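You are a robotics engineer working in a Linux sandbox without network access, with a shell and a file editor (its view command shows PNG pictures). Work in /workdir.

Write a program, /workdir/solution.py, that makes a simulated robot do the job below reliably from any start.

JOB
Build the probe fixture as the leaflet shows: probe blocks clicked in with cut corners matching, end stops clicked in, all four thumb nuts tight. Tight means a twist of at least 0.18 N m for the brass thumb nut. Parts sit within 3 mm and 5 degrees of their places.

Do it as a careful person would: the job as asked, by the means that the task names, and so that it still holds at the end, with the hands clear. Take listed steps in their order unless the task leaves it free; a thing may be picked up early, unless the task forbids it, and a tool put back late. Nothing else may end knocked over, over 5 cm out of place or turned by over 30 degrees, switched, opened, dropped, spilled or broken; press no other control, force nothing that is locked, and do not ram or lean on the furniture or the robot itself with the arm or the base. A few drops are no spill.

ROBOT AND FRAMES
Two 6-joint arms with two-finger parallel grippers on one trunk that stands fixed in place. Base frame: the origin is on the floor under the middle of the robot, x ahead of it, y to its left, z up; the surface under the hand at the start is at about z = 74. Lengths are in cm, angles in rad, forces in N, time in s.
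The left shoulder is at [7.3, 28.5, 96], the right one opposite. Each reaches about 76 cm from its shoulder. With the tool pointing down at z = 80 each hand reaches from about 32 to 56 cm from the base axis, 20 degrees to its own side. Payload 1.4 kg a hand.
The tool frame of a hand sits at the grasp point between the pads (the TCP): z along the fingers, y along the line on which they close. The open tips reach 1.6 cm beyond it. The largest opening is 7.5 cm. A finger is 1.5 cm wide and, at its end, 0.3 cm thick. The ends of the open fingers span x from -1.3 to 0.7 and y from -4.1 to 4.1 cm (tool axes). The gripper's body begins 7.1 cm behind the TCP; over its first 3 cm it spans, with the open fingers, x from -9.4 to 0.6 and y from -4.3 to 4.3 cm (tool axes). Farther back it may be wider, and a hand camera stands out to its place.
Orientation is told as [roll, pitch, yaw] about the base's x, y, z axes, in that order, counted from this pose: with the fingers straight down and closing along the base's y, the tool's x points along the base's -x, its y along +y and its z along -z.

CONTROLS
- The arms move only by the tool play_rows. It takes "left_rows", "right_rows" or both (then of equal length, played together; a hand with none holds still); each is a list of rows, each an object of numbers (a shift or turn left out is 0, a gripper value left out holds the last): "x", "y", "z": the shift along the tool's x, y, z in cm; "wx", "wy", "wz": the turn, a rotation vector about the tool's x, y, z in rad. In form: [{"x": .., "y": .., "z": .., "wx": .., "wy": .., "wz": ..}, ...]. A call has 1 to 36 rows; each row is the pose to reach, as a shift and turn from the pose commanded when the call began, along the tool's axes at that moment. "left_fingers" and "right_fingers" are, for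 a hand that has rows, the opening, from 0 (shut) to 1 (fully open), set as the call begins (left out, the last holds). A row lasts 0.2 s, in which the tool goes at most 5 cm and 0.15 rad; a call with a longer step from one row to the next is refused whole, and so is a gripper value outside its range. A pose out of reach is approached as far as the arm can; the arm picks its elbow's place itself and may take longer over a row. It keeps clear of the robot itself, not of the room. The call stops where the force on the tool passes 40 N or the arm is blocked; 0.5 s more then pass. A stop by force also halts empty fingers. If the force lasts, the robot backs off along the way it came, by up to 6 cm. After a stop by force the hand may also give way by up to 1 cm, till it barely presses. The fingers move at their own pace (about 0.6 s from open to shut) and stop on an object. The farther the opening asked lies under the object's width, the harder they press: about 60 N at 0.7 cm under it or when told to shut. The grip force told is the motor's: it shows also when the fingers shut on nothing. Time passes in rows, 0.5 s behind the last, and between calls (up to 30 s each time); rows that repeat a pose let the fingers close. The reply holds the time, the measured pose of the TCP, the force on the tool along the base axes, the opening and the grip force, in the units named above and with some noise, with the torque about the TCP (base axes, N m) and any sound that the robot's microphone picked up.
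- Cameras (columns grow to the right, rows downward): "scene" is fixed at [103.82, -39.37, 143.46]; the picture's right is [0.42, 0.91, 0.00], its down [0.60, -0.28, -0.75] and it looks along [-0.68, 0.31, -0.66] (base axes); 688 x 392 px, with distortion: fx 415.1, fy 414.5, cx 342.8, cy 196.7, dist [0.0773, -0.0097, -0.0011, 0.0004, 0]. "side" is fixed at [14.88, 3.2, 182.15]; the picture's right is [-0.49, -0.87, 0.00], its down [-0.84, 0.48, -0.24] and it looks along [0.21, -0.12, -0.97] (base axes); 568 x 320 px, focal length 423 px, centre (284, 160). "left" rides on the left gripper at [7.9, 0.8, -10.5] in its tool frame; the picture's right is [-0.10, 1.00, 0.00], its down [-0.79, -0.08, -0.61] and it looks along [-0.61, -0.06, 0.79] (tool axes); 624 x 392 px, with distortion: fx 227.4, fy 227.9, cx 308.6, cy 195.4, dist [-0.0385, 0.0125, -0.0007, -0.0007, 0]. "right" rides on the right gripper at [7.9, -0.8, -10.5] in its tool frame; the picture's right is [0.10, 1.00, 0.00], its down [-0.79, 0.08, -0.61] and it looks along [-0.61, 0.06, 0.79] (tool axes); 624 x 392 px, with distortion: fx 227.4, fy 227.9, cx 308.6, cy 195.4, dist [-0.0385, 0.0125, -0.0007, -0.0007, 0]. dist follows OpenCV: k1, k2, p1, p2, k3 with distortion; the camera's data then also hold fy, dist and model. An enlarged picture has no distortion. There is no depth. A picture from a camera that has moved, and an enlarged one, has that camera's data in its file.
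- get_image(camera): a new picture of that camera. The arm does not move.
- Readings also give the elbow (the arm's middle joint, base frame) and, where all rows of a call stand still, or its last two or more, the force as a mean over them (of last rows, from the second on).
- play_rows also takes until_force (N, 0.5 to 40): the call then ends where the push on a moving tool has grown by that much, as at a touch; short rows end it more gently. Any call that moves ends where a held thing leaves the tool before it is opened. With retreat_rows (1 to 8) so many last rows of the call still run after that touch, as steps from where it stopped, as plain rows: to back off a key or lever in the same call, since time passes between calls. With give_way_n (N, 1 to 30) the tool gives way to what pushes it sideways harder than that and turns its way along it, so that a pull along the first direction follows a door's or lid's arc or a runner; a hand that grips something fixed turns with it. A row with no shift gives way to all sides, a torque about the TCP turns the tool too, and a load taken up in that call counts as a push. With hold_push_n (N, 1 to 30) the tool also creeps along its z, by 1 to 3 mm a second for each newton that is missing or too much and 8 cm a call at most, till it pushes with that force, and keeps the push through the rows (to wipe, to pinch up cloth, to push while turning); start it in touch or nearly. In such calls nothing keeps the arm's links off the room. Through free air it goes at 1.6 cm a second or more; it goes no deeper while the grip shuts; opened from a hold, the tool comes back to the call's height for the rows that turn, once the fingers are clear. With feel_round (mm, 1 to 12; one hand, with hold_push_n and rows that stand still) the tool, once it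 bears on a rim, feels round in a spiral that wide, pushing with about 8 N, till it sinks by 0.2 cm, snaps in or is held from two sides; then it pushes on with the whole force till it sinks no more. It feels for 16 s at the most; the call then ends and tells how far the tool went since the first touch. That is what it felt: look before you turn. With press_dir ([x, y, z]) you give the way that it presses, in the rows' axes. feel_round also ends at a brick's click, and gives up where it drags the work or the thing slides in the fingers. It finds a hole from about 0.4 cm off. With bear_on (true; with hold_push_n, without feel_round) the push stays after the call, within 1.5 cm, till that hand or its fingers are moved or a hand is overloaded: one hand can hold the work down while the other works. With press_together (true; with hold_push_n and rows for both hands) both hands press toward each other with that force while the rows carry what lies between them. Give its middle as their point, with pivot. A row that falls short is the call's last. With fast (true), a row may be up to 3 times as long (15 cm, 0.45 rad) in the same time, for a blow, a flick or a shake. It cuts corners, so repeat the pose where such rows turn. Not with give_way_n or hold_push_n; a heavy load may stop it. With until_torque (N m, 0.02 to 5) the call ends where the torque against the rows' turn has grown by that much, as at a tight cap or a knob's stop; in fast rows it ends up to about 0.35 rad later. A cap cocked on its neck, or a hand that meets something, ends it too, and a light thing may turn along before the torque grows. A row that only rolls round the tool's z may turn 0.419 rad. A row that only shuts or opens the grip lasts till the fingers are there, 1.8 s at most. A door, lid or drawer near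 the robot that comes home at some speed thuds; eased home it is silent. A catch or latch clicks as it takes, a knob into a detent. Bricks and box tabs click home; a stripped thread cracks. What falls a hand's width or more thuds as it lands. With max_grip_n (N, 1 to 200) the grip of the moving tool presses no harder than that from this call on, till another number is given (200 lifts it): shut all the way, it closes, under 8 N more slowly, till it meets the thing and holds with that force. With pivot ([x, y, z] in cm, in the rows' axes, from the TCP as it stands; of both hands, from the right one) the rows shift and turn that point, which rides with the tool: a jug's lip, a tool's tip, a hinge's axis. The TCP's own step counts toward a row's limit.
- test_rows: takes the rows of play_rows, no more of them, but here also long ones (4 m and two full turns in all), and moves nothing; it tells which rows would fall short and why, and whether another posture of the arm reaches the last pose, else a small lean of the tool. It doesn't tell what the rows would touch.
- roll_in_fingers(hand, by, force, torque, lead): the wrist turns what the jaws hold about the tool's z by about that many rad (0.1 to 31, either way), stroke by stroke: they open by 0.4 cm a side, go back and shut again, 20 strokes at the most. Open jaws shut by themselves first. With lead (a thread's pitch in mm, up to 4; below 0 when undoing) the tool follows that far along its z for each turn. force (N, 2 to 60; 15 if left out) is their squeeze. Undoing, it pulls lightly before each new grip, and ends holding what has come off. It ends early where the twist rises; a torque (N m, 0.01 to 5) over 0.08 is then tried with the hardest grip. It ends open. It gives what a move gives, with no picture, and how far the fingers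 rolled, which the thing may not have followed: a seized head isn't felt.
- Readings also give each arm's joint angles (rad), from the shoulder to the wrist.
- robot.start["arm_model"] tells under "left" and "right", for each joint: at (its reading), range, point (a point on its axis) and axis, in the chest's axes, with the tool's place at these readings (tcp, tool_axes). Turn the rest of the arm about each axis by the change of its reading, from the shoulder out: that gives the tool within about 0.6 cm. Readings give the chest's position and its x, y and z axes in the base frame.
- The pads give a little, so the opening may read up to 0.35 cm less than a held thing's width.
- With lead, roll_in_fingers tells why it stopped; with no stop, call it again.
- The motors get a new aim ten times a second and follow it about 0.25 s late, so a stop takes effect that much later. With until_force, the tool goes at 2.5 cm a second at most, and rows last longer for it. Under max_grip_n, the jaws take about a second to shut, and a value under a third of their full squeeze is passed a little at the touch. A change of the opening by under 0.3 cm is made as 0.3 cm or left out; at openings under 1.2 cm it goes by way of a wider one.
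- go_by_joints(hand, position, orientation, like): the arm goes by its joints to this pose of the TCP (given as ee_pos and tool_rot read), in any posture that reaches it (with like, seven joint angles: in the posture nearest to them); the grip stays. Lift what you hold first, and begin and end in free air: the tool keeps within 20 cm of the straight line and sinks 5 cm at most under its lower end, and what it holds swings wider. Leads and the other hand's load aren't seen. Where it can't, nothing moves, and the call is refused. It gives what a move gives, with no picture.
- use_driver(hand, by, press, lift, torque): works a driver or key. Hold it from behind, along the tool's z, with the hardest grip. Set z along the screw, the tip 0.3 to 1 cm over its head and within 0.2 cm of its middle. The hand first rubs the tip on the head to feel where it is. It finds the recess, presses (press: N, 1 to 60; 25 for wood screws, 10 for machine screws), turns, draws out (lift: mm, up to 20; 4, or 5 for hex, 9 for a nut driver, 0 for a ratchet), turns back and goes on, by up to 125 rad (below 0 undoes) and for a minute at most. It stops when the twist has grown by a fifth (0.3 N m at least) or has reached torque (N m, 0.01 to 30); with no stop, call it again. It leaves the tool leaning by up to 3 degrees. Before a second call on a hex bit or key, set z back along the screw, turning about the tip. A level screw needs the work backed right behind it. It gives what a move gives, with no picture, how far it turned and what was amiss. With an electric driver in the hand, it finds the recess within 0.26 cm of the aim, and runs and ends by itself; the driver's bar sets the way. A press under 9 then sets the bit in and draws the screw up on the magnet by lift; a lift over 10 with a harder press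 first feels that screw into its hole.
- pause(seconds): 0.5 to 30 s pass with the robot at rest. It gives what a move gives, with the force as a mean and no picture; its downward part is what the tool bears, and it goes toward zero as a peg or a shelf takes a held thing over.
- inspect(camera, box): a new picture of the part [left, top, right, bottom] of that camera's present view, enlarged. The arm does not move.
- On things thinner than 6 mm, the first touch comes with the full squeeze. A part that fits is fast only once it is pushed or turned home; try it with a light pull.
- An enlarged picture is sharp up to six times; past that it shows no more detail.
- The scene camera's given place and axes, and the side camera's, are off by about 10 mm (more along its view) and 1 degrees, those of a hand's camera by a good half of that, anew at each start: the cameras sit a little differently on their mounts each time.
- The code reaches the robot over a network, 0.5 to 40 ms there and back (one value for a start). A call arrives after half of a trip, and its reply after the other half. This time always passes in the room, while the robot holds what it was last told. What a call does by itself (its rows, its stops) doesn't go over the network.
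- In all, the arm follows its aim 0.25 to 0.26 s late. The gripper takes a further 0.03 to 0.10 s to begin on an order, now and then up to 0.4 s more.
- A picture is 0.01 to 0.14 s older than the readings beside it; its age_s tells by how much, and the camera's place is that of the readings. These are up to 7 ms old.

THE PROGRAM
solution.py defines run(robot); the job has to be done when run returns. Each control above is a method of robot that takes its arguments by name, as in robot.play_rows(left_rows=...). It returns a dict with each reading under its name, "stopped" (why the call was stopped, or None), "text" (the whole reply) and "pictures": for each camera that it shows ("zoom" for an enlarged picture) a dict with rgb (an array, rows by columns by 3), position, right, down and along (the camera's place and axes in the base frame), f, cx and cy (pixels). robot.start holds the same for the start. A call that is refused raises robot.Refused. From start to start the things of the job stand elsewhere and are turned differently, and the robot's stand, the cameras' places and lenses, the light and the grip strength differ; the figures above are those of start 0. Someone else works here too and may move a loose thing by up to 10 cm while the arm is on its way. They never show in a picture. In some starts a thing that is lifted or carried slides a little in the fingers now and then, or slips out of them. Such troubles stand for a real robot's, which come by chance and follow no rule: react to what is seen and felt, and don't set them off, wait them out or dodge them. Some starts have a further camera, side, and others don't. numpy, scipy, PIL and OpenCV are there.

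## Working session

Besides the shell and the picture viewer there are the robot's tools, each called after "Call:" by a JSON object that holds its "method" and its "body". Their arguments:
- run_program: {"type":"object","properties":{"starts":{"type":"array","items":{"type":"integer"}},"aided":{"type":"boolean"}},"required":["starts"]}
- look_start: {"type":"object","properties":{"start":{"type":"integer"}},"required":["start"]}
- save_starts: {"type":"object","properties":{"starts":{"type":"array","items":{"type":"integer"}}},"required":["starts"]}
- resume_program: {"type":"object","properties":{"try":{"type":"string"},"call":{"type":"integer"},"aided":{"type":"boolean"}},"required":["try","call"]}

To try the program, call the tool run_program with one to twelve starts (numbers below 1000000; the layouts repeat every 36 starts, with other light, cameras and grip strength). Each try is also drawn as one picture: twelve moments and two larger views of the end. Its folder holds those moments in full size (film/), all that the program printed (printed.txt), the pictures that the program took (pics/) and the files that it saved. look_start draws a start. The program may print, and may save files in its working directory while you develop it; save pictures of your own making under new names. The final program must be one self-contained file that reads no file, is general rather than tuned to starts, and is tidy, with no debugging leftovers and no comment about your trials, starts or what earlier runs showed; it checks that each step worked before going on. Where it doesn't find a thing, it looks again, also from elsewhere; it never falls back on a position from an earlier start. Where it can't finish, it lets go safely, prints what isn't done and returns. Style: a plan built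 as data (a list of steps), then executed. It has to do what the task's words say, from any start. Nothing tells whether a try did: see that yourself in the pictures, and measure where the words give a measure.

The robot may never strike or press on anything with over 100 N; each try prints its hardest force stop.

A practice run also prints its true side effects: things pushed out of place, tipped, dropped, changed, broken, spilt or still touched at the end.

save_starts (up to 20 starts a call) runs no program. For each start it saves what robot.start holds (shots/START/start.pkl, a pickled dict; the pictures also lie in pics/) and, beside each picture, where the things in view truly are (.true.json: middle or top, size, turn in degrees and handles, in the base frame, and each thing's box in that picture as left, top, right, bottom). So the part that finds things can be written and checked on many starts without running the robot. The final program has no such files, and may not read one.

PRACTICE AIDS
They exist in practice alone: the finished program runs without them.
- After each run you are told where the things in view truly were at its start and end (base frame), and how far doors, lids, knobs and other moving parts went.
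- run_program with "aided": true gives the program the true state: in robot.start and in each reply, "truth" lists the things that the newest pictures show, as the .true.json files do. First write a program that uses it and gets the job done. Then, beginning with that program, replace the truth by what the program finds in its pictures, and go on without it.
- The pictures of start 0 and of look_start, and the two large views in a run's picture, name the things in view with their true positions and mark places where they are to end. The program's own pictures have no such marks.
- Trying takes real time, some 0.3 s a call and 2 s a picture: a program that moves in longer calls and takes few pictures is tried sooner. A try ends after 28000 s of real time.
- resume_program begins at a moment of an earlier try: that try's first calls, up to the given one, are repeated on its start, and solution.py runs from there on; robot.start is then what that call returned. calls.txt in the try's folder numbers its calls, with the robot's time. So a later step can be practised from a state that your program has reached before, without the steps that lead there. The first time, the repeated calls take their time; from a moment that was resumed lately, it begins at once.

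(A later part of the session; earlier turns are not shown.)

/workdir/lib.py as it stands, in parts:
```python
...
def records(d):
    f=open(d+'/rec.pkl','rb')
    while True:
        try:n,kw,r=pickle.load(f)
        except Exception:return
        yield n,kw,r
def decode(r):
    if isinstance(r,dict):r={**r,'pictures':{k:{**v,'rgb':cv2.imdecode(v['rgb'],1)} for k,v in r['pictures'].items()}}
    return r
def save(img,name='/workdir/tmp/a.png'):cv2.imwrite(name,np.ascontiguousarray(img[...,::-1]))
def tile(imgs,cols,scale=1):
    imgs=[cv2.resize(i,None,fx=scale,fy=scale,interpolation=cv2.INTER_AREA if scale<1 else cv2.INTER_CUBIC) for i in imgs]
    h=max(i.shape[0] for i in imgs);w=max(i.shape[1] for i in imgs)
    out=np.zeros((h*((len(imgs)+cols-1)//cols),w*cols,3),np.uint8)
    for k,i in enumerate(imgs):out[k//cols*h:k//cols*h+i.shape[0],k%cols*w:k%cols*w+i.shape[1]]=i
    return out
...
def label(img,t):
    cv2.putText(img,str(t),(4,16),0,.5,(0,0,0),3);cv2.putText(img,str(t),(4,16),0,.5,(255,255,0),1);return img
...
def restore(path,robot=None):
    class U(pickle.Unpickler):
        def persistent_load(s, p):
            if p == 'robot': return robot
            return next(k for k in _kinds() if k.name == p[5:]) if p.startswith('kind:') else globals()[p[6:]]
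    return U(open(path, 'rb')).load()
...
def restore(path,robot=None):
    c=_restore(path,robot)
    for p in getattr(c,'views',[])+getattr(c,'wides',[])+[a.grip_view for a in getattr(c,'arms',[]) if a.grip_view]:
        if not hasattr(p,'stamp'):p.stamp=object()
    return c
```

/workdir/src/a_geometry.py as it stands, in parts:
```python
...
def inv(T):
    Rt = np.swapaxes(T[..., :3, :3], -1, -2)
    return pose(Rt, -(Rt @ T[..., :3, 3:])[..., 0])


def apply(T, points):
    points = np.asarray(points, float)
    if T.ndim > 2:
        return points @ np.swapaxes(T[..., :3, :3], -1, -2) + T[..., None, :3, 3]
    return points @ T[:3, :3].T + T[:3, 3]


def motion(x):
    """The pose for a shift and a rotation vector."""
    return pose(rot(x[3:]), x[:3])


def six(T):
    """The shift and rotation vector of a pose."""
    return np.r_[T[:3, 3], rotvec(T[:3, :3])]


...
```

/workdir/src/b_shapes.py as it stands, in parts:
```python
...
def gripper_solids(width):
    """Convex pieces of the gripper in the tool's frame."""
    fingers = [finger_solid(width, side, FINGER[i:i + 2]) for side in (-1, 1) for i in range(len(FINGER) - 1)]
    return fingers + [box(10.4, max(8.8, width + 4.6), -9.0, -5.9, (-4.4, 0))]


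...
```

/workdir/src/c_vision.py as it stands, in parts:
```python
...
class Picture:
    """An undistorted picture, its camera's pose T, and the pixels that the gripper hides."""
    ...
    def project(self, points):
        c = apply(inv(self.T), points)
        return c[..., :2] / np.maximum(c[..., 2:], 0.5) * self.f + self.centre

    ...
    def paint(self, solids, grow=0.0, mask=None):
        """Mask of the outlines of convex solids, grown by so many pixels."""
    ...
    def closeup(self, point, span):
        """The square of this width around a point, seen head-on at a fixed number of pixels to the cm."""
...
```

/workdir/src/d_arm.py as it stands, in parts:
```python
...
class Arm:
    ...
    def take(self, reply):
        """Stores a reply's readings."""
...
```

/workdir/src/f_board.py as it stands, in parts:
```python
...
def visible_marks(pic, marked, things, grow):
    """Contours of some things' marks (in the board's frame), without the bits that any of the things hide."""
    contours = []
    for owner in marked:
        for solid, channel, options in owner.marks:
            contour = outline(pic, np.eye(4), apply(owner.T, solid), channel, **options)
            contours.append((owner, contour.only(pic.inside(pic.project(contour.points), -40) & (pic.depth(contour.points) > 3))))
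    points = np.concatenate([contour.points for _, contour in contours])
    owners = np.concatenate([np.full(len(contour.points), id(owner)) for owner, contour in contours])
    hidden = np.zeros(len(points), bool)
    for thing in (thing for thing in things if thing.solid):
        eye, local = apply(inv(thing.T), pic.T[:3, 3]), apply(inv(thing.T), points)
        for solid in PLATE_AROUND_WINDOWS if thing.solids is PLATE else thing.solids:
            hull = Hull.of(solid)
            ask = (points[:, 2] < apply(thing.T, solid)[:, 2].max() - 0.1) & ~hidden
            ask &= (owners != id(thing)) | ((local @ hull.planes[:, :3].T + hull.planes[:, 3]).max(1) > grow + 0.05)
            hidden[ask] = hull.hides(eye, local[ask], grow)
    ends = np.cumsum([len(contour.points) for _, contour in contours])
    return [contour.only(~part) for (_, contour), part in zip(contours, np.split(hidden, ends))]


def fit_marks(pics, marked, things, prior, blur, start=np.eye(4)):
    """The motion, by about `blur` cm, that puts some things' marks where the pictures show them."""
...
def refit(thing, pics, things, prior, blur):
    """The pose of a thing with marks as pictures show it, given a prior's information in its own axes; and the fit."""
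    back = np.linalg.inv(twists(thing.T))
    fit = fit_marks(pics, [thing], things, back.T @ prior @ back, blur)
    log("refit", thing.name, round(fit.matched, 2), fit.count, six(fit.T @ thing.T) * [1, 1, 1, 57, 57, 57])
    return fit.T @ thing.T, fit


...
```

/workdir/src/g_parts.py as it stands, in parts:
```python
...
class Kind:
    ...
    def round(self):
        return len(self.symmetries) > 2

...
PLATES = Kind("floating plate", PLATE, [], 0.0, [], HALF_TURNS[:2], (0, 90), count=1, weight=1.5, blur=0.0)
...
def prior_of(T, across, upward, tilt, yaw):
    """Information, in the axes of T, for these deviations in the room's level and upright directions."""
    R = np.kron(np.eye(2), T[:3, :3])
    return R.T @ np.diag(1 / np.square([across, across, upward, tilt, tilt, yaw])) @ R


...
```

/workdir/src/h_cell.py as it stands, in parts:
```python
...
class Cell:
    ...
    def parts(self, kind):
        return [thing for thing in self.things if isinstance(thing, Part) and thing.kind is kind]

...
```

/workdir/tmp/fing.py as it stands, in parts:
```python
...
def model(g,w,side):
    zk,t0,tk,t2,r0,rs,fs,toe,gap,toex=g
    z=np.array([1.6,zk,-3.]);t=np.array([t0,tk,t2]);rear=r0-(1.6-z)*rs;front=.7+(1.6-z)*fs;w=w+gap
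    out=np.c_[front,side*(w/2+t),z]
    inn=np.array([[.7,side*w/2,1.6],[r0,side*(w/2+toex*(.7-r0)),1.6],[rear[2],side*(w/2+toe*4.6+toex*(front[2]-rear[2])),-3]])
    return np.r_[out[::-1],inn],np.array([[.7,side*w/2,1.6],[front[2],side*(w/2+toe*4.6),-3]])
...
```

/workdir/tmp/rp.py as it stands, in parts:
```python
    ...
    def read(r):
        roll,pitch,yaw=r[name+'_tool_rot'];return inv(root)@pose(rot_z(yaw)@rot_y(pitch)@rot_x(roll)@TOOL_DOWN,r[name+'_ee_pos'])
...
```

```bash
cd /workdir && cat > tmp/win.py <<'E'
exec(open('/workdir/lib.py').read())
import re
def log(*a):pass
ims=[]
for run in sys.argv[1:]:
    d='/workdir/runs/'+run; cell=restore(d+'/snap_8.pkl')
    L=open(d+'/log.txt').read().split('SNAP 8 ')[1].split('SNAP 9 ')[0].split('\n')
    armname=[l for l in L if ' pick ' in l][-1].split('plate ')[1].split()[0]
    arm=next(a for a in cell.arms if a.name==armname)
    # sights right before 'above'
    calls=[];last=None
    for l in L:
        m=re.match(r'\[(\d+)',l)
        if not m:continue
        if ' refit floating' in l: last=(int(m[1]),[float(v) for v in re.findall(r'\[([^\[\]]*)\]$',l)[0].split()])
        if ' above ' in l: calls.append(last)
    calls=calls[:3]+calls[3:][-1:]
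    want={c-1:v for c,v in calls}
    plate=cell.parts(PLATES)[0]
    for n,(name,kw,r) in enumerate(records(d)):
        if n>max(want)+1:break
        if isinstance(r,dict) and armname+'_ee_pos' in r and n>min(want)-5: arm.take(r)
        if n in want:
            v=np.array(want[n]); arm.correction=np.eye(4)
            data=decode(r)['pictures']['zoom']; pic=Picture(data,arm.camera)
            pic.paint([apply(arm.tool,s) for s in gripper_solids(arm.width)],pic.f*0.008,pic.hidden)
            plate.T=motion(v/[1,1,1,57,57,57])
            plate.T,f=refit(plate,[pic],cell.things,prior_of(plate.T,0.3,0.1,0.02,0.02),0.4)
            marked=[t for t in cell.things if t.fixed and t.marks]
            doubt=arm.model.doubt(arm.q);blur=math.sqrt(np.trace(doubt[:3,:3])+100*np.trace(doubt[3:,3:]))
            fit=fit_marks([pic],marked,cell.things,np.linalg.inv(9*doubt),blur)
            print(run,n,'plate',(plate.T[:3,3]*10).round(1),f.count,'| marks',round(fit.matched,2),fit.count,'shift at plate',((apply(inv(fit.T),plate.T[:3,3])-plate.T[:3,3])*10).round(1), (six(fit.T)[3:]*57).round(2))
            if n==min(want):
                p2=pic.closeup(np.array([0,0,4.5]),12);im=p2.rgb.copy()
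                for c in visible_marks(pic,marked,cell.things,min(blur+.1,.45)):
                    for uv in p2.project(apply(fit.T,c.points)):cv2.circle(im,tuple(int(x) for x in uv),1,(255,0,255),-1)
                ims.append(label(im,run))
save(tile(ims,4))
E
rm -f tmp/a.png; OMP_NUM_THREADS=1 python3 tmp/win.py $(cd runs; ls -d 041_*)
```

```text
041_start109 604 plate [-0.7  4.4 62.6] 197 | marks 0.0 0 shift at plate [0. 0. 0.] [0. 0. 0.]
041_start109 615 plate [-0.6  4.4 64.5] 197 | marks 0.0 0 shift at plate [0. 0. 0.] [0. 0. 0.]
041_start109 626 plate [ 0.   3.2 62.9] 196 | marks 0.0 0 shift at plate [0. 0. 0.] [0. 0. 0.]
041_start109 679 plate [-4.   2.  62.2] 200 | marks 0.0 0 shift at plate [0. 0. 0.] [0. 0. 0.]
041_start110 630 plate [-2.2  0.5 64.5] 239 | marks 0.0 0 shift at plate [0. 0. 0.] [0. 0. 0.]
041_start113 582 plate [-2.   3.4 62.1] 270 | marks 0.0 0 shift at plate [0. 0. 0.] [0. 0. 0.]
041_start113 592 plate [-3.3  2.2 63.5] 269 | marks 0.0 0 shift at plate [0. 0. 0.] [0. 0. 0.]
041_start114 704 plate [-1.2  1.4 64.4] 268 | marks 0.0 0 shift at plate [0. 0. 0.] [0. 0. 0.]
041_start116 807 plate [-1.1  2.3 64.8] 234 | marks 1.0 8 shift at plate [-0.5  0.1  0.4] [ 0.08 -0.08  0.1 ]
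041_start116 818 plate [-1.9  1.5 62.4] 236 | marks 1.0 8 shift at plate [-0.7  0.2  0.4] [ 0.09 -0.1   0.15]
041_start118 871 plate [-2.7  2.  62.5] 239 | marks 0.0 0 shift at plate [0. 0. 0.] [0. 0. 0.]
041_start119 724 plate [-2.2  2.9 61.4] 254 | marks 0.0 0 shift at plate [0. 0. 0.] [0. 0. 0.]
041_start119 734 plate [-1.   3.1 64.2] 253 | marks 0.0 0 shift at plate [0. 0. 0.] [0. 0. 0.]
041_start119 745 plate [-1.2  1.9 61.8] 253 | marks 0.0 0 shift at plate [0. 0. 0.] [0. 0. 0.]
041_start119 755 plate [-1.9  2.4 62.2] 254 | marks 0.0 0 shift at plate [0. 0. 0.] [0. 0. 0.]
041_start120 649 plate [-1.5  3.3 60.9] 317 | marks 0.0 0 shift at plate [0. 0. 0.] [0. 0. 0.]
041_start120 660 plate [-3.2  3.  61.4] 319 | marks 0.0 0 shift at plate [0. 0. 0.] [0. 0. 0.]
041_start120 671 plate [-1.5  3.6 62.4] 318 | marks 0.0 0 shift at plate [0. 0. 0.] [0. 0. 0.]
041_start120 726 plate [-3.3  1.7 61.1] 309 | marks 0.0 0 shift at plate [0. 0. 0.] [0. 0. 0.]
041_start121 774 plate [-1.5  3.9 62. ] 269 | marks 0.0 0 shift at plate [-0.2  0.4 -0.4] [-0.09 -0.06 -0.03]
041_start121 784 plate [-0.6  2.1 61.8] 269 | marks 0.64 7 shift at plate [ 0.   0.3 -0.2] [-0.06 -0.04 -0.05]
041_start121 796 plate [ 0.3  1.6 60.9] 268 | marks 0.91 10 shift at plate [ 0.1  0.7 -0.5] [-0.14 -0.08 -0.11]
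041_start121 1791 plate [-5.2  3.8 62.7] 271 | marks 0.0 0 shift at plate [0. 0. 0.] [0. 0. 0.]
041_start122 514 plate [-1.3  1.9 63.6] 243 | marks 0.0 0 shift at plate [0. 0. 0.] [0. 0. 0.]
041_start130 615 plate [-1.5  2.8 63.1] 256 | marks 0.0 0 shift at plate [0. 0. 0.] [0. 0. 0.]
041_start140 758 plate [-5.  -0.8 67. ] 396 | marks 0.89 49 shift at plate [-0.4  0.7 -1.1] [0.   0.06 0.06]
```

View /workdir/tmp/a.png

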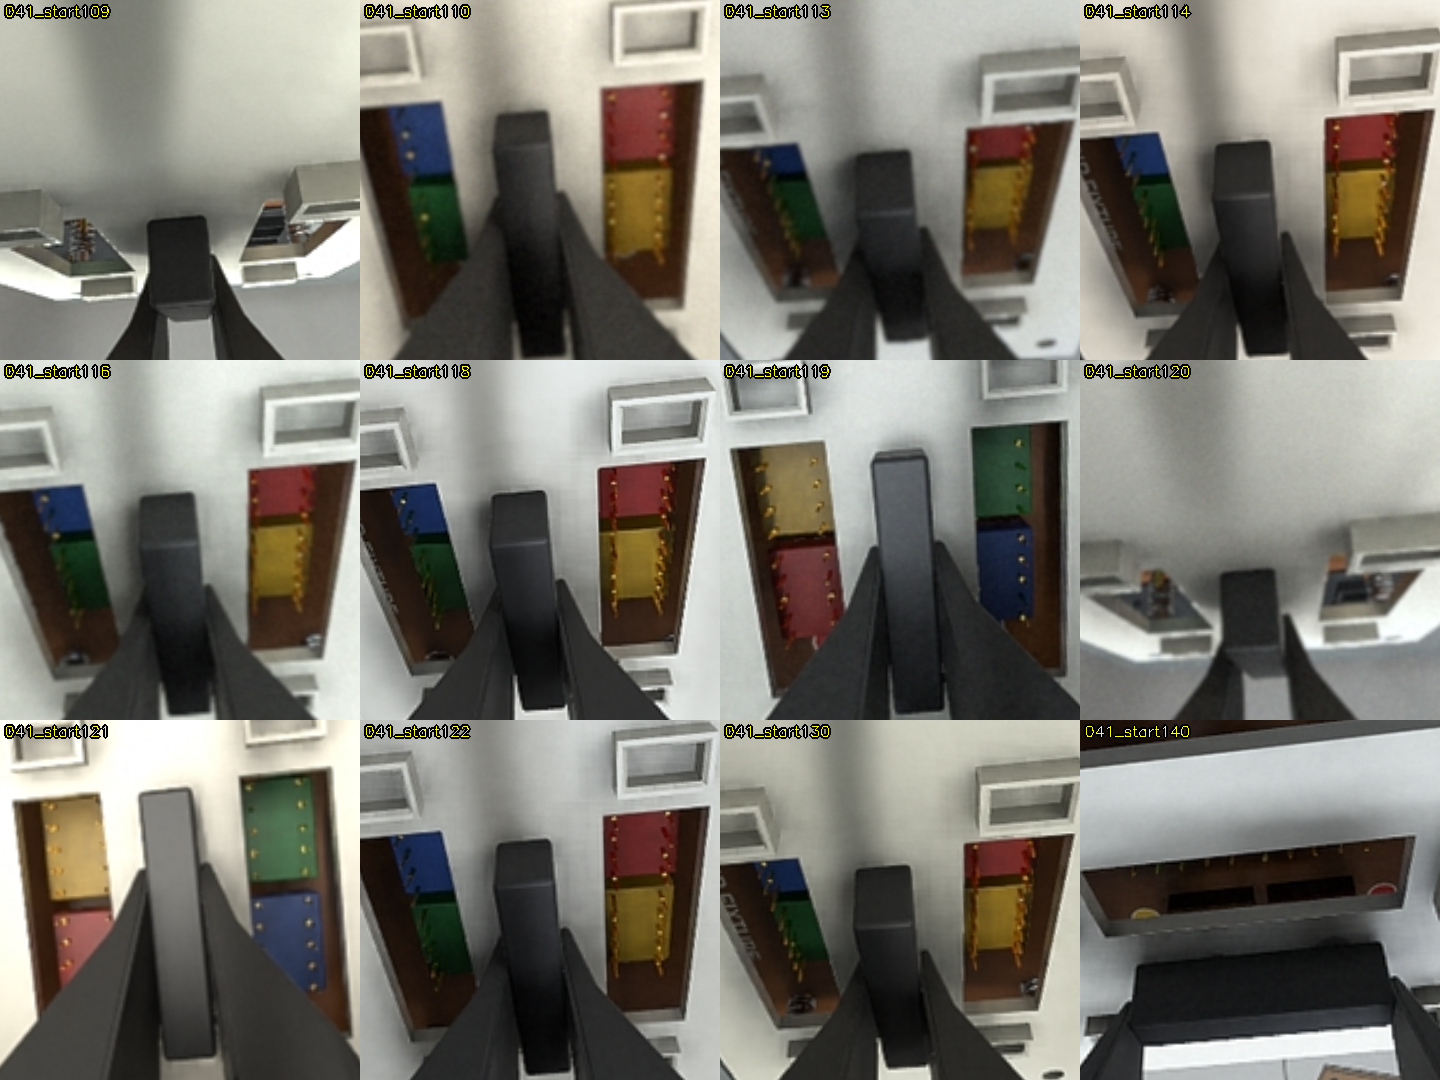

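```bash
cd /workdir; sed -i 's/if thing.solids is PLATE else/if thing.name == PLATES.name else/' src/f_board.py; rm -f tmp/a.png; OMP_NUM_THREADS=1 python3 tmp/win.py $(cd runs; ls -d 041_*)
```

```text
041_start109 604 plate [-0.7  4.4 62.6] 161 | marks 0.0 0 shift at plate [0. 0. 0.] [0. 0. 0.]
041_start109 615 plate [-0.6  4.4 64.5] 158 | marks 0.0 0 shift at plate [0. 0. 0.] [0. 0. 0.]
041_start109 626 plate [ 0.   3.2 62.9] 157 | marks 0.0 0 shift at plate [0. 0. 0.] [0. 0. 0.]
041_start109 679 plate [-4.   2.  62.1] 168 | marks 0.0 0 shift at plate [0. 0. 0.] [0. 0. 0.]
041_start110 630 plate [-2.2  0.5 64.5] 239 | marks 0.8 16 shift at plate [-0.   0.8 -0.2] [ 0.09 -0.06  0.01]
041_start113 582 plate [-2.   3.4 62.1] 260 | marks 0.88 15 shift at plate [ 0.2  0.8 -1.6] [-0.12  0.   -0.1 ]
041_start113 592 plate [-3.3  2.2 63.5] 257 | marks 0.24 4 shift at plate [ 0.2  0.4 -0.3] [ 0.02 -0.01 -0.08]
041_start114 704 plate [-1.2  1.4 64.4] 263 | marks 1.0 18 shift at plate [ 0.1  1.2 -1.4] [-0.08 -0.03 -0.04]
041_start116 807 plate [-1.1  2.3 64.8] 230 | marks 0.96 22 shift at plate [-0.4  0.4  0. ] [ 0.11 -0.1   0.12]
041_start116 818 plate [-1.9  1.5 62.4] 235 | marks 0.92 22 shift at plate [-0.7  0.7 -0.1] [ 0.12 -0.14  0.18]
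041_start118 871 plate [-2.7  2.  62.5] 234 | marks 0.74 14 shift at plate [-0.3  0.6 -0.4] [ 0.04 -0.03  0.07]
041_start119 724 plate [-2.2  2.9 61.4] 254 | marks 0.94 16 shift at plate [-0.2  0.9 -0.1] [ 0.03 -0.04  0.08]
041_start119 734 plate [-1.   3.1 64.2] 253 | marks 0.94 17 shift at plate [-0.3  1.  -0.2] [ 0.04 -0.01  0.05]
041_start119 745 plate [-1.2  1.9 61.8] 253 | marks 0.94 15 shift at plate [-0.2  0.4  0.2] [ 0.02 -0.03  0.06]
041_start119 755 plate [-1.9  2.4 62.2] 254 | marks 1.0 17 shift at plate [-0.   1.3  0.2] [ 0.03 -0.02  0.05]
041_start120 649 plate [-1.5  3.3 60.9] 286 | marks 0.0 0 shift at plate [0. 0. 0.] [0. 0. 0.]
041_start120 660 plate [-3.2  3.  61.4] 288 | marks 0.0 0 shift at plate [0. 0. 0.] [0. 0. 0.]
041_start120 671 plate [-1.5  3.6 62.4] 285 | marks 0.0 0 shift at plate [0. 0. 0.] [0. 0. 0.]
041_start120 726 plate [-3.3  1.7 61.2] 278 | marks 0.0 0 shift at plate [0. 0. 0.] [0. 0. 0.]
041_start121 774 plate [-1.5  3.9 62. ] 269 | marks 0.7 21 shift at plate [-0.2 -0.6 -1.2] [-0.31 -0.12 -0.14]
041_start121 784 plate [-0.6  2.1 61.8] 269 | marks 0.43 18 shift at plate [-0.2  1.   0.1] [ 0.07 -0.03 -0.03]
041_start121 796 plate [ 0.3  1.6 60.9] 268 | marks 0.64 27 shift at plate [ 0.5 -0.  -1.2] [-0.23 -0.08 -0.09]
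041_start121 1791 plate [-5.2  3.8 62.7] 271 | marks 0.53 16 shift at plate [0.2 1.9 0.3] [ 0.12 -0.   -0.03]
041_start122 514 plate [-1.3  1.9 63.6] 238 | marks 1.0 22 shift at plate [-0.4  0.4  0. ] [ 0.06 -0.08  0.09]
041_start130 615 plate [-1.5  2.8 63.1] 246 | marks 0.81 13 shift at plate [ 0.   0.7 -0.6] [ 0.02 -0.02 -0.02]
041_start140 758 plate [-5.  -0.8 67. ] 396 | marks 0.91 75 shift at plate [-0.6  1.1 -1.6] [ 0.1  -0.17 -0.1 ]
```

View /workdir/tmp/a.png

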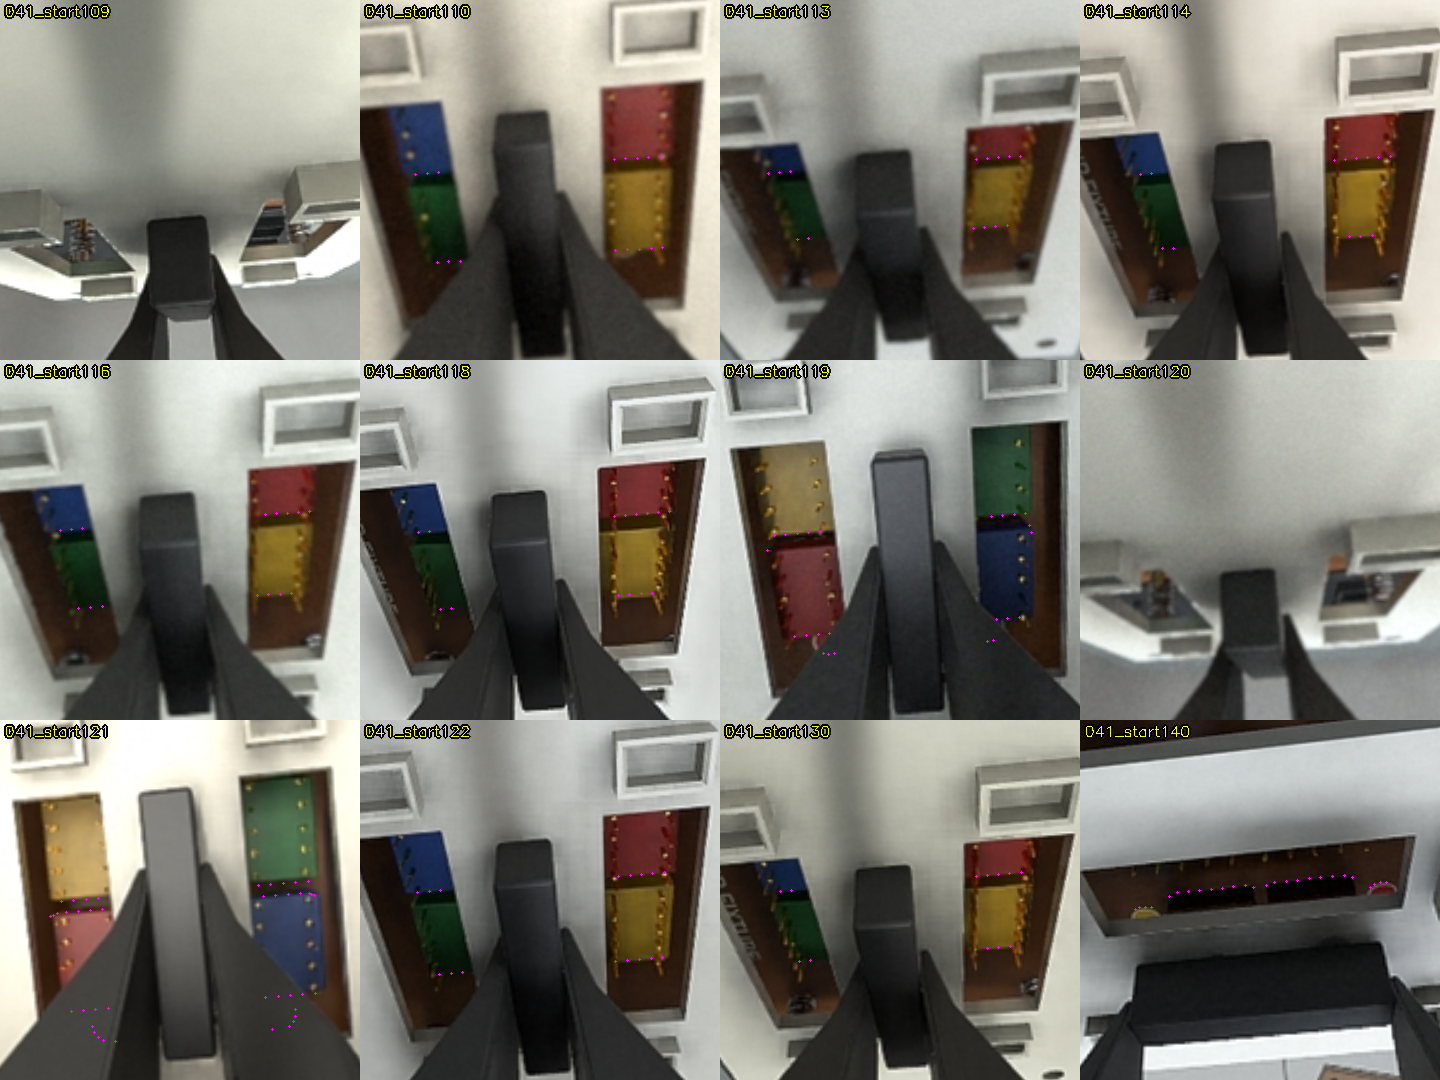

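```bash
cd /workdir && cp old/src_041/f_board.py src/f_board.py && diff old/src_041/b_shapes.py src/b_shapes.py; cp old/src_041/b_shapes.py src/b_shapes.py; diff -r old/src_041 src | head -80; for x in 114:282 114:460 114:632 116:454 118:395 121:474 140:490; do s=${x%:*}; c=${x#*:}; echo "== $x"; W=170 ./lg 041_start$s $((c-14)) $((c+22)) | grep -v RESYNC | head -12; done
```

```text
26a27,28
> PLATE_AROUND_WINDOWS = (PLATE[1:] + [box(14.6, 6.8, 0, PLATE_TOP, (0, y)) for y in (-7.3, 7.3)]
>                         + [box(size, 7.8, 0, PLATE_TOP, (x, 0)) for size, x in ((2.7, -5.95), (4.0, 0), (2.7, 5.95))])
diff -r old/src_041/i_grasps.py src/i_grasps.py
23c23
<         offsets = np.array([(x, 0, z) for x in (0, -0.3, 0.3, -0.55, 0.55) for z in (0, -0.3, -0.6, 0.2, 0.4, 0.6)])
---
>         offsets = np.array([(x, 0, z) for x in (0, -0.3, 0.3, -0.55, 0.55) for z in (0, -0.3, -0.6, 0.2, 0.4, 0.6, 0.8)])
36a37,39
>         # Fingertips that reach down to the shoulder of a part that clicks in would bear on the rim of its socket.
>         tips = apply(self.tools, np.array([[0.7, 0, 1.6], [-0.8, 0, 1.6], [-1.6, 0, 0.8]]))[..., 2].min(-1)
>         self.pressing = 4 * ramp(tips - kind.solids[kind.main][:, 2].min(), 0.6, 0) ** 2 * (kind in (*BLOCKS, STOPS))
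216c219
<         + 1.5 * holds.pitches[:, None] ** 2
---
>         + 1.5 * holds.pitches[:, None] ** 2 + holds.pressing
239c242
<         costs = np.nan_to_num(costs + holds.costs + 60 * give, nan=np.inf, posinf=np.inf)
---
>         costs = np.nan_to_num(costs + holds.costs + 5 * holds.pressing + 40 * give, nan=np.inf, posinf=np.inf)
diff -r old/src_041/j_skills.py src/j_skills.py
77c77
<     if not (arm.width > 0.8 if move.askew else -0.3 < arm.width - move.width < 0.25):
---
>     if not (arm.width > 0.8 if move.askew else -0.3 < arm.width - move.width < 0.12):
266c266
<     """Pushes the held part down harder and harder till it clicks; if the full push brings no click, feels whether it sits fast."""
---
>     """Pushes the held part down harder and harder till it clicks."""
273d272
<     arm.latched = arm.latched or holds_fast(arm)
292,294c291,293
<             raise Trouble(f"the {kind.name} didn't click in")
<         if not arm.latched:
<             arm.follow(arm.line(goal @ inv(arm.hand)), 0.25)
---
>             arm.latched = holds_fast(arm)
>             if not arm.latched:
>                 raise Trouble(f"the {kind.name} didn't click in")
== 114:282
268 heard snap
268 press 33 [3.27 1.71 4.82] [1.7 0.4 4.5]
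274 see red [0.22 0.31 0.07 0.45 0.09 0.16] m 0.94 n 78 fill 0.81
274 DONE click in the red
282 identify spring 2 [-11.21 -6.85 1.2] up [-0. 0. 1.] yaw 3 m 0.34 fill 0.76 score 5.3 gap -0.10
282 TROUBLE put a spring on the far left post - the spring is not where it was
288 identify spring 1 [-11.32 -6.95 1.46] up [-0.06 0.76 0.65] yaw 6 m 0.65 fill 0.90 score 5.3 gap 0.09
296 identify spring 2 [-11.31 -7.05 1.34] up [-0. 0. 1.] yaw -1 m 0.40 fill 0.80 score 5.8 gap 0.04
296 pick spring left cost 1.4 open 3.2 lean 0 rest None 
302 see spring [0.98 0.38 -0.02 0.06 0.02 0.2] m 0.28 n 20 fill 0.75
== 114:460
448 see spring [-0.97 1.14 0.11 1.02 0.25 0.05] m 0.56 n 28 fill 0.85
452 see spring [-1.1 0.52 -1.72 0.59 0.98 -0.12] m 0.62 n 29 fill 0.84
452 DONE put a spring on the far right post
460 identify spring 2 [-16.14 -23.24 1.18] up [-0. -0. 1.] yaw 1 m 0.35 fill 0.76 score 5.4 gap -0.12
460 TROUBLE put a spring on the near left post - the spring is not where it was
466 identify spring 1 [-16.22 -22.99 0.97] up [0.68 0.53 0.51] yaw 78 m 0.59 fill 0.89 score 5.1 gap -0.29
474 identify spring 2 [-16.07 -23.09 1.23] up [-0.05 0.1 0.99] yaw 1 m 0.53 fill 0.82 score 6.0 gap -0.14
474 pick spring right cost 1.4 open 3.2 lean 6 rest None 
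478 see spring [-0.41 -0.97 -0.17 -0.05 -0.09 -0.17] m 0.40 n 29 fill 0.75
482 down [0.87 -0.3 0.55]
== 114:632
620 see spring [0.84 -1.34 -1.37 -1.38 -0.31 -0.28] m 0.73 n 35 fill 0.91
624 see spring [-0.18 -0.42 -0.27 -0.14 0.5 0.1] m 0.52 n 26 fill 0.84
624 DONE put a spring on the near left post
632 identify spring 2 [13.51 -16.02 4.72] up [-0.03 0.74 0.67] yaw 1 m 0.24 fill 0.47 score -7.2 gap 3.33
632 TROUBLE put a spring on the near right post - the spring is not where it was
638 identify spring 1 [13.56 -9.13 1.08] up [-0. 1. -0.] yaw 152 m 0.51 fill 0.82 score 5.0 gap 0.38
646 identify spring 2 [13.44 -9.11 1.22] up [0. -0. 1.] yaw 0 m 0.39 fill 0.80 score 6.0 gap -0.08
646 pick spring right cost 2.1 open 3.2 lean 23 rest None 
650 see spring [-0.35 0.97 -0.84 0.19 -0.09 -0.03] m 0.56 n 40 fill 0.85
== 116:454
442 see spring [-0.04 0.93 -3.15 -0.12 -0.22 -0.26] m 0.80 n 36 fill 0.89
446 see spring [-1.33 -0.35 -0.3 -0.1 0.46 -0.02] m 0.55 n 29 fill 0.80
446 DONE put a spring on the far right post
454 identify spring 2 [-16.26 -35.18 1.35] up [0. -0. 1.] yaw 0 m 0.33 fill 0.80 score 5.4 gap 0.05
454 TROUBLE put a spring on the near left post - the spring is not where it was
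460 identify spring 1 [-16.11 -35.49 1.11] up [0.1 0.66 0.75] yaw -97 m 0.81 fill 0.90 score 6.1 gap -0.33
468 identify spring 2 [-16.26 -35.25 1.21] up [0. 0. 1.] yaw -2 m 0.54 fill 0.83 score 6.8 gap -0.09
468 pick spring right cost 1.4 open 3.2 lean 0 rest None 
472 see spring [-0.66 0.85 -0.16 -0.12 0.03 -0.22] m 0.46 n 33 fill 0.80
476 down [0.94 -0.16 -0.09]
== 118:395
381 see spring [-1.32 1.17 0.84 0.71 -0.35 -0.25] m 0.85 n 55 fill 0.89
385 see spring [-0.61 -1.83 -0.12 0.34 1.02 -0.01] m 0.34 n 22 fill 0.77
385 DONE put a spring on the far left post
395 identify spring 2 [11.9 -32.11 2.99] up [0.02 0.71 0.71] yaw 74 m 0.09 fill 0.24 score -4.4 gap 1.58
395 TROUBLE put a spring on the far right post - the spring is not where it was
401 identify spring 1 [10.55 -41.76 1.11] up [0.13 -0.08 0.99] yaw 1 m 0.56 fill 0.84 score 4.8 gap -0.28
409 identify spring 2 [-6.14 -33.38 2.02] up [-0. -0. 1.] yaw 0 m 0.52 fill 0.83 score 6.6 gap 0.01
409 pick spring right cost 2.1 open 3.2 lean 22 rest None 
413 see spring [-2.21 -1.69 -0.27 -0.3 -0.01 0.04] m 0.51 n 29 fill 0.80
417 down [0.35 0.18 0.48]
== 121:474
460 see spring [-0.68 -0.37 -1.17 0.81 -0.1 0.01] m 0.52 n 26 fill 0.83
464 see spring [-0.55 -0.32 -0.27 -0.23 0.49 -0.06] m 0.53 n 26 fill 0.79
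464 DONE put a spring on the far left post
474 identify spring 2 [20.1 -27.57 0.67] up [0. -0. 1.] yaw 3 m 0.75 fill 0.89 score 7.7 gap -0.63
474 TROUBLE put a spring on the far right post - the spring is not where it was
480 identify spring 1 [20.09 -27.25 0.52] up [0. 0.99 -0.11] yaw 142 m 0.69 fill 0.89 score 5.8 gap -0.32
488 identify spring 2 [19.64 -27.72 1.23] up [0. -0. 1.] yaw -1 m 0.55 fill 0.83 score 6.9 gap -0.07
488 pick spring right cost 15.5 open 4.2 lean 48 rest [-19. -41. 0. -0. -0. -0.] askew
492 see spring [-1.97 -0.7 -0.26 0.16 0.06 0.] m 0.28 n 20 fill 0.76
== 140:490
478 see spring [1.96 -0.14 0.9 -0.62 -0.06 -0.16] m 0.34 n 22 fill 0.76
482 see spring [0.1 -1.61 -0.15 -0.38 0.46 0.18] m 0.43 n 28 fill 0.74
482 DONE put a spring on the far right post
490 identify spring 2 [-10.89 5.38 1.16] up [-0. 0. 1.] yaw 1 m 0.33 fill 0.77 score 5.2 gap -0.14
490 TROUBLE put a spring on the near left post - the spring is not where it was
496 identify spring 1 [-10.27 5.44 0.82] up [-0. 1. -0.] yaw 90 m 0.50 fill 0.91 score 5.6 gap 0.12
504 identify spring 2 [-11.04 5.37 1.41] up [-0. -0. 1.] yaw -5 m 0.41 fill 0.82 score 6.0 gap 0.11
504 pick spring left cost 1.4 open 3.2 lean 0 rest None 
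508 see spring [-0.15 -0.51 -0.06 0.15 -0.07 -0.13] m 0.43 n 31 fill 0.86
512 down [-0.05 -0.54 0.31]
```

```bash
cd /workdir && sed -n 110,332p src/g_parts.py; cat src/k_plan.py
```

```text
    return hidden


def decoys(pic, kind, things, grow=0.0):
    """Mask of the known things that might be taken for a part of this kind."""
    mask = np.zeros_like(pic.hidden)
    for thing in sorted(things, key=lambda thing: (thing.name != "base", thing.name != PLATES.name)):
        if thing.name == PLATES.name:
            mask &= 1 - pic.paint(thing.placed()[:1])
        solids = DECOYS[thing.name].get(kind.colour, []) if thing.name in DECOYS else thing.solids * thing.solid
        pic.paint([apply(thing.T, solid) for solid in solids], grow, mask)
    return mask


def part_contours(kind, things=()):
    """A function that gives the visible edges of a part of this kind, in the frame of its middle."""
    solids = [solid - kind.middle for solid in kind.solids]
    shown = [(solid, colour) for solid, colour in zip(solids, kind.colours) if colour]

    def contours(pic, T):
        eye, found = apply(inv(T), pic.T[:3, 3]), []
        for solid, colour in shown:
            rounding = kind.rounding if solid is solids[kind.main] else 0.0
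            rim = outline(pic, T, shrunk(solid, rounding), colour.replace("black", "dark"), 4.0, rounding=rounding,
                          glossy=colour != "wire")
            edges = [rim]
            sharp = Hull.of(solid).edges[(Hull.of(solid).sides @ np.r_[eye, 1] > 0.2 * norm(eye)).all(1)]
            if len(sharp) and colour == kind.colour != "wire":
                edges.append(chain(pic, T, sharp[:, 0], sharp[:, 1], None, 6.0, max_reach=3))
            for edge in edges:
                drop = covered(pic, T, edge.points, things)
                for other, other_colour in shown:
                    if other is not solid:
                        beyond = 6 * unit(edge.points - eye) * (other_colour == colour and edge is rim)
                        drop |= Hull.of(other).hides(eye, edge.points + beyond)
                found.append(edge.only(~drop))
        for z in (-kind.middle[2], kind.corners[:, 2].max() - kind.middle[2]):
            if kind.bore and (eye[2] - z) * np.sign(z) > 0.3 * norm(eye):
                found.append(outline(pic, T, ring(kind.bore, z - 0.05 * np.sign(z)), "dark", 3.0, max_reach=8))
        return found

    return contours


def agreement(kind, pics, T, things=(), colours=None):
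    """For each picture: the area (cm^2) that shows the colours that the part at T would, and the area in view."""
    sums = np.zeros((len(pics), 2))
    for k, pic in enumerate(pics):
        eye = apply(inv(T), pic.T[:3, 3])
        for solid, colour in zip(kind.solids, kind.colours):
            if colour and colour in (colours or [colour]):
                hull = Hull.of(solid)
                area = hull.normals @ unit(eye - kind.middle)
                points, area = hull.points[area > 0], area[area > 0]
                uv = pic.project(apply(T, points))
                seen = pic.inside(uv, 0) & (sample(pic.hidden, uv) == 0) & ~covered(pic, T, points, things)
                for other, other_colour in zip(kind.solids, kind.colours):
                    if other is not solid and other_colour:
                        seen &= ~Hull.of(other).hides(eye, points)
                sums[k] += (area * seen) @ sample(pic.channel(colour), uv), area @ seen
    return sums


def meeting_point(pics, rays, guess):
    """The point nearest to the cameras' rays (with the guess as a weak prior), and how far they miss it."""
    across = [np.eye(3) - np.outer(ray, ray) for ray in unit(rays)]
    A = sum(across) + np.diag([1e-4, 1e-4, 0.02])
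    point = guess + np.linalg.solve(A, sum(P @ (pic.T[:3, 3] - guess) for P, pic in zip(across, pics)))
    return point, max(norm(P @ (pic.T[:3, 3] - point)) for P, pic in zip(across, pics))


def rough_poses(kind, pics, guess, things):
    """Poses (of the middle) for a part near the guess, those first whose outlines cover its colour best."""
    shown = [s - kind.middle for s, c in zip(kind.solids, kind.colours) if c == kind.colour]
    results, maps = [], []
    for pic in pics:
        value = (pic.channel(kind.colour) - 0.5) * (pic.hidden == 0)
        value = np.where(decoys(pic, kind, things) > 0, np.minimum(value, 0), value).astype(np.float32)
        n = len(value) // 3
        small = Picture({"rgb": np.zeros((44, 44, 3), np.uint8), "f": pic.f / 3, "cx": 22, "cy": 22}, pic.T)
        maps.append((cv2.resize(value[:3 * n, :3 * n], (n, n), interpolation=cv2.INTER_AREA), small))
    for R in kind.attitudes:
        placed, rays, score = [guess + solid @ R.T for solid in shown], [], 0.0
        for pic, (value, small) in zip(pics, maps):
            match = cv2.matchTemplate(value, small.paint(placed).astype(np.float32), cv2.TM_CCORR)
            match = match * (3 / CLOSEUP_SCALE) ** 2
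            away = (np.arange(len(match)) - (len(match) - 1) / 2) * 3 / CLOSEUP_SCALE
            _, best, _, (u, v) = cv2.minMaxLoc(match - 0.05 * (away ** 2 + away[:, None] ** 2))
            rays.append(pic.rays(pic.centre + away[[u, v]] * CLOSEUP_SCALE))
            score += best
        point, miss = meeting_point(pics, np.array(rays), guess)
        results.append((score - 2 * max(miss - 0.2, 0), pose(R, point)))
    return [T for _, T in sorted(results, key=lambda result: -result[0])]


def resting_side(T):
    """The axis of the frame T (with its sign) that points most nearly up, and the angle that it leans by."""
    k = np.argmax(np.abs(T[2, :3]))
    return np.eye(3)[k] * np.sign(T[2, k]), math.acos(min(abs(T[2, k]), 1))


def levelled(T, up):
    """The pose T, tipped about its origin till its direction `up` is upright."""
    return pose(turn_between(T[:3, :3] @ up, UP) @ T[:3, :3], T[:3, 3])


def prior_of(T, across, upward, tilt, yaw):
    """Information, in the axes of T, for these deviations in the room's level and upright directions."""
    R = np.kron(np.eye(2), T[:3, :3])
    return R.T @ np.diag(1 / np.square([across, across, upward, tilt, tilt, yaw])) @ R


def resting_gap(kind, T, things):
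    """How far the part at T floats over (above 0) or sinks into (below 0) the table and the things."""
    points = apply(T, kind.points)
    slabs = [Thing("", thing.solids[:1], thing.T) for thing in things if thing.name in GROUNDS]
    return min([points[:, 2].min()] + [slab.distance(points).min() for slab in slabs])


def find_pose(kind, pics, guess, things):
    """The pose of a part near the guess, from close-ups; also how well it matches, and its area score."""
    to_middle, play = shift(*kind.middle), 0.12 * CLOSEUP_SCALE if len(pics) > 1 else 1e-3
    contours = part_contours(kind, [thing for thing in things if thing.name in GROUNDS])

    def judged(T, level, reaches):
        prior = prior_of(T, 0.6, 0.6, 0.002 if level else 0.1, 0.1)
        fit = fit_pose(pics, contours, T, prior, reaches, play=play)
        area, seen = agreement(kind, fit.pics, fit.T @ inv(to_middle), things).sum(0)
        misfit = max(abs(resting_gap(kind, fit.T @ inv(to_middle), things)) - 0.3, 0)
        return area - 0.4 * seen + 6 * fit.matched - 3 * misfit + (0.7 if level else 0), level, fit

    starts, sides = [], []
    for T in rough_poses(kind, pics, guess, things):
        side, lean = resting_side(T)
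        side = tuple(side) if lean < 0.01 else "leaning"
        if sides.count(side) < (3 if side == "leaning" else 1 + (len(sides) < 4)):
            sides.append(side)
            starts.append((T, side != "leaning"))
    results = sorted((judged(T, level, (10, 6, 3)) for T, level in starts), key=lambda result: -result[0])
    results += [judged(fit.T, False, (8, 5, 3)) for _, level, fit in results[:2]]
    results.sort(key=lambda result: -result[0])
    finalists = [next(r for r in results if r[1] == level) for level in (True, False)]
    score, level, fit = max((judged(fit.T @ pose(R), level, (4, 2.5)) for _, level, fit in finalists
                             for R in kind.lookalikes), key=lambda result: result[0])
    T = fit.T @ inv(to_middle)
    area, seen = agreement(kind, fit.pics, T, things, [kind.colour]).sum(0)
    return T, fit, score, area / max(seen, 1e-3)


def identify(kinds, pics, guess, things, least):
    """The part of one of these kinds that close-ups show near the guess, if they show one."""
    kind, (T, fit, score, fill) = max(((kind, find_pose(kind, pics, guess, things)) for kind in kinds), key=lambda r: r[1][2])
    gap, level = resting_gap(kind, T, things), resting_side(T)[1] < 0.01
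    log("identify", kind.name, len(pics), apply(T, kind.middle), "up", T[2, :3], "yaw", round(yaw_of(T) / DEG), f"m {fit.matched:.2f} fill {fill:.2f} score {score:.1f} gap {gap:.2f}")
    pics_out(fit.pics, kind.name, [apply(T, s) for s in kind.solids])
    if fill < 0.45 or fit.matched < least or gap < (-0.55 if level else -0.8) or fit.count < 15:
        return None
    if level and gap < 0.6:
        way = pics[0].T[:3, 3] - guess if len(pics) == 1 else UP
        T = shift(*(-gap * way / way[2])) @ T
    return Part(kind.name, kind.solids, T, kind=kind, sure=len(pics) > 1 and level and fit.matched > 0.6 and abs(gap) < 0.4)


def key_evidence(part, pic, things):
    """How much more of its foot's edges (cm) a close-up shows of a block as it is taken to lie than turned end for end.

    None if the block isn't there.
    """
    body = replace(part.kind, colours=[None, part.kind.colour, None])
    T, _, fill = track(body, pic, part.T, things, prior_of(part.T, 0.4, 0.15, 0.03, 0.05), 0.8)
    if fill < 0.45:
        return None
    grey = cv2.GaussianBlur(np.log(pic.rgb.mean(-1).astype(np.float32) + 8), (0, 0), 0.9)
    slope = np.dstack([cv2.Sobel(grey, -1, *order) for order in ((1, 0), (0, 1))]) / 8
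    sole, top = BLOCK[0][[0, 1, 2, 5, 4, 3]], BLOCK[0][[6, 7, 8, 11, 10, 9]]
    lines, scores = [], []
    for P in (T, T @ pose(rot_z(math.pi))):
        edge, eye = chain(pic, P, np.r_[sole, sole], np.r_[np.roll(sole, 1, 0), top], None, 1.0), apply(inv(P), pic.T[:3, 3])
        edge = edge.only(~(Hull.of(BLOCK[0]).hides(eye, edge.points) | Hull.of(BLOCK[1]).hides(eye, edge.points, 0.08)
                           | covered(pic, P, edge.points, things)))
        uv = pic.project(apply(P, edge.points))
        along = (pic.project(apply(P, edge.points + 0.01 * edge.directions)) - uv) * 100 / CLOSEUP_SCALE
        lines.append((uv, np.c_[along[:, 1], -along[:, 0]]))
    for (uv, across), (rival, _) in zip(lines, lines[::-1]):
        own = (norm(uv[:, None] - rival) > 3).all(1) & (sample(pic.hidden, uv) == 0) if len(uv) else np.zeros(0, bool)
        if not own.any():
            return 0.0
        normal = unit(across[own])[:, None]
        step = np.abs((sample(slope, uv[own, None] + normal * np.arange(-5, 6)[:, None]) * normal).sum(-1))
        sharpness = np.clip((step[:, 3:8].max(1) - step[:, [0, 1, -2, -1]].mean(1)) / 0.05, -0.3, 1)
        scores.append((sharpness - 0.35) @ norm(across[own]) / CLOSEUP_SCALE)
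    pics_out([pic], f"key {scores[0] - scores[1]:.2f}", [apply(T, BLOCK[0])])
    return scores[0] - scores[1]


def track(kind, pic, T, things, prior, reach):
    """Refits a part's pose in one close-up, within `reach` of T.  Also tells how much of it shows its colour."""
    to_middle = shift(*kind.middle)
    value = ((pic.channel(kind.colour) - 0.5) * (pic.hidden == 0)).astype(np.float32)
    mask = pic.paint([apply(T, s) for s, colour in zip(kind.solids, kind.colours) if colour == kind.colour])
    n = int(reach * CLOSEUP_SCALE)
    match = cv2.matchTemplate(np.pad(value, n), mask.astype(np.float32), cv2.TM_CCORR) / CLOSEUP_SCALE ** 2
    away = np.arange(-n, n + 1) / CLOSEUP_SCALE
    u, v = cv2.minMaxLoc(match - 0.3 * (away ** 2 + away[:, None] ** 2))[3]
    start = shift(*pic.T[:3, :2] @ away[[u, v]]) @ T @ to_middle
    fit = fit_pose([pic], part_contours(kind, things), start, prior, (7, 5, 3, 2.5, 2.5), centre=T @ to_middle)
    T = fit.T @ inv(to_middle)
    area, seen = agreement(kind, [pic], T, things, [kind.colour])[0]
    return T, fit, area / max(seen, 0.3)


def displacement(before, after, solids):
    """How far (cm) the solids' edges have shifted from one close-up to another that is cut out alike."""
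    def edges(pic):
        grey = np.log(pic.channel("rgb") + 20)
        return np.sqrt(norm(np.concatenate([cv2.Sobel(grey, -1, *order) for order in ((1, 0), (0, 1))], -1)))

    n = int(0.7 * CLOSEUP_SCALE)
    mask = before.paint(solids, 3) & (1 - cv2.dilate(before.hidden, disc(3)))
    match = cv2.matchTemplate(edges(after), edges(before)[n:-n, n:-n], cv2.TM_CCOEFF_NORMED, mask=mask[n:-n, n:-n])
    _, likeness, _, place = cv2.minMaxLoc(np.nan_to_num(match))
    log("displacement", np.subtract(place, n), round(likeness, 2))
    return norm(np.subtract(place, n)) / CLOSEUP_SCALE if likeness > 0.4 else np.inf


# ---------------------------------------------------------------- the plan

@dataclass
class Step:
    task: str
    skill: callable
    kind: Kind
    carrier: str        # the thing that takes the part
    place: tuple        # the part's place on it


SIDES = {(True, True): "far left", (True, False): "far right", (False, True): "near left", (False, False): "near right"}


def corner(at):
    return SIDES[at[0] > 0, at[1] > 0]


PLAN = ([Step(f"click in the {kind.name}", click_in, kind, "base", (*at, BOARD_TOP + 0.1)) for kind, at in zip(BLOCKS, SOCKETS)]
        + [Step(f"put a spring on the {corner(at)} post", slip_over, SPRINGS, "base", (*at, BOARD_TOP)) for at in POSTS]
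        + [Step("lay the floating plate on the springs", slip_over, PLATES, "base", (0, 0, BOARD_TOP + 2.6))]
        + [Step(f"tighten a thumb nut on the {corner(at)} post", screw_on, NUTS, "base", (*at, BOARD_TOP + 2.6 + PLATE_TOP))
           for at in POSTS]
        + [Step(f"click in end stop {k + 1}", click_in, STOPS, PLATES.name, (*at, PLATE_TOP + 0.1)) for k, at in enumerate(POCKETS)])
ATTEMPTS = 8


def clear_hands(cell):
    """Lifts the working hand away and puts down what it holds."""
    for arm in list(cell.out):
        arm.push(0)
        if not arm.held and arm.reply[arm.name + "_gripper_force"] > 3:
            arm.grip(arm.width + NARROW)
        arm.rise(max(POST_TOP + 2 - arm.tool[2, 3], 1.5), 0.5)
        with contextlib.suppress(Trouble):
            if arm.held:
                set_aside(cell, arm)
        if arm.held:
            set_down_here(cell, arm)


def carry_out(cell, step):
    """Tries a step till it has worked.  Returns what stood in its way if it never did."""
    trouble = None
    for _ in range(ATTEMPTS):
        try:
            if trouble:
                clear_hands(cell)
            step.skill(cell, step.kind, cell.named(step.carrier).T @ shift(*step.place))
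            return None
        except (Trouble, cell.arms[0].robot.Refused) as error:
            log("TROUBLE", step.task, "-", error)
            trouble = error
    return trouble


def withdraw(cell):
    """Leaves both hands empty and clear of the work."""
    for action in (lambda: clear_hands(cell), lambda: [cell.park(arm) for arm in list(cell.out)]):
        try:
            action()
        except (Trouble, cell.arms[0].robot.Refused) as error:
            print("While withdrawing:", error)


def run(robot):
    cell, left = Cell(robot), list(PLAN)
    try:
        cell.survey()
        checkpoint(cell, 0)
        while left:
            trouble = carry_out(cell, left[0])
            if trouble:
                raise trouble
            log("DONE", left[0].task)
            left.pop(0)
            checkpoint(cell, len(PLAN) - len(left))
    except (Trouble, robot.Refused) as error:
        print(f"Gave up: {error}. Not done: " + "; ".join(step.task for step in left) + ".")
    else:
        print("The probe fixture is built.")
    withdraw(cell)
```

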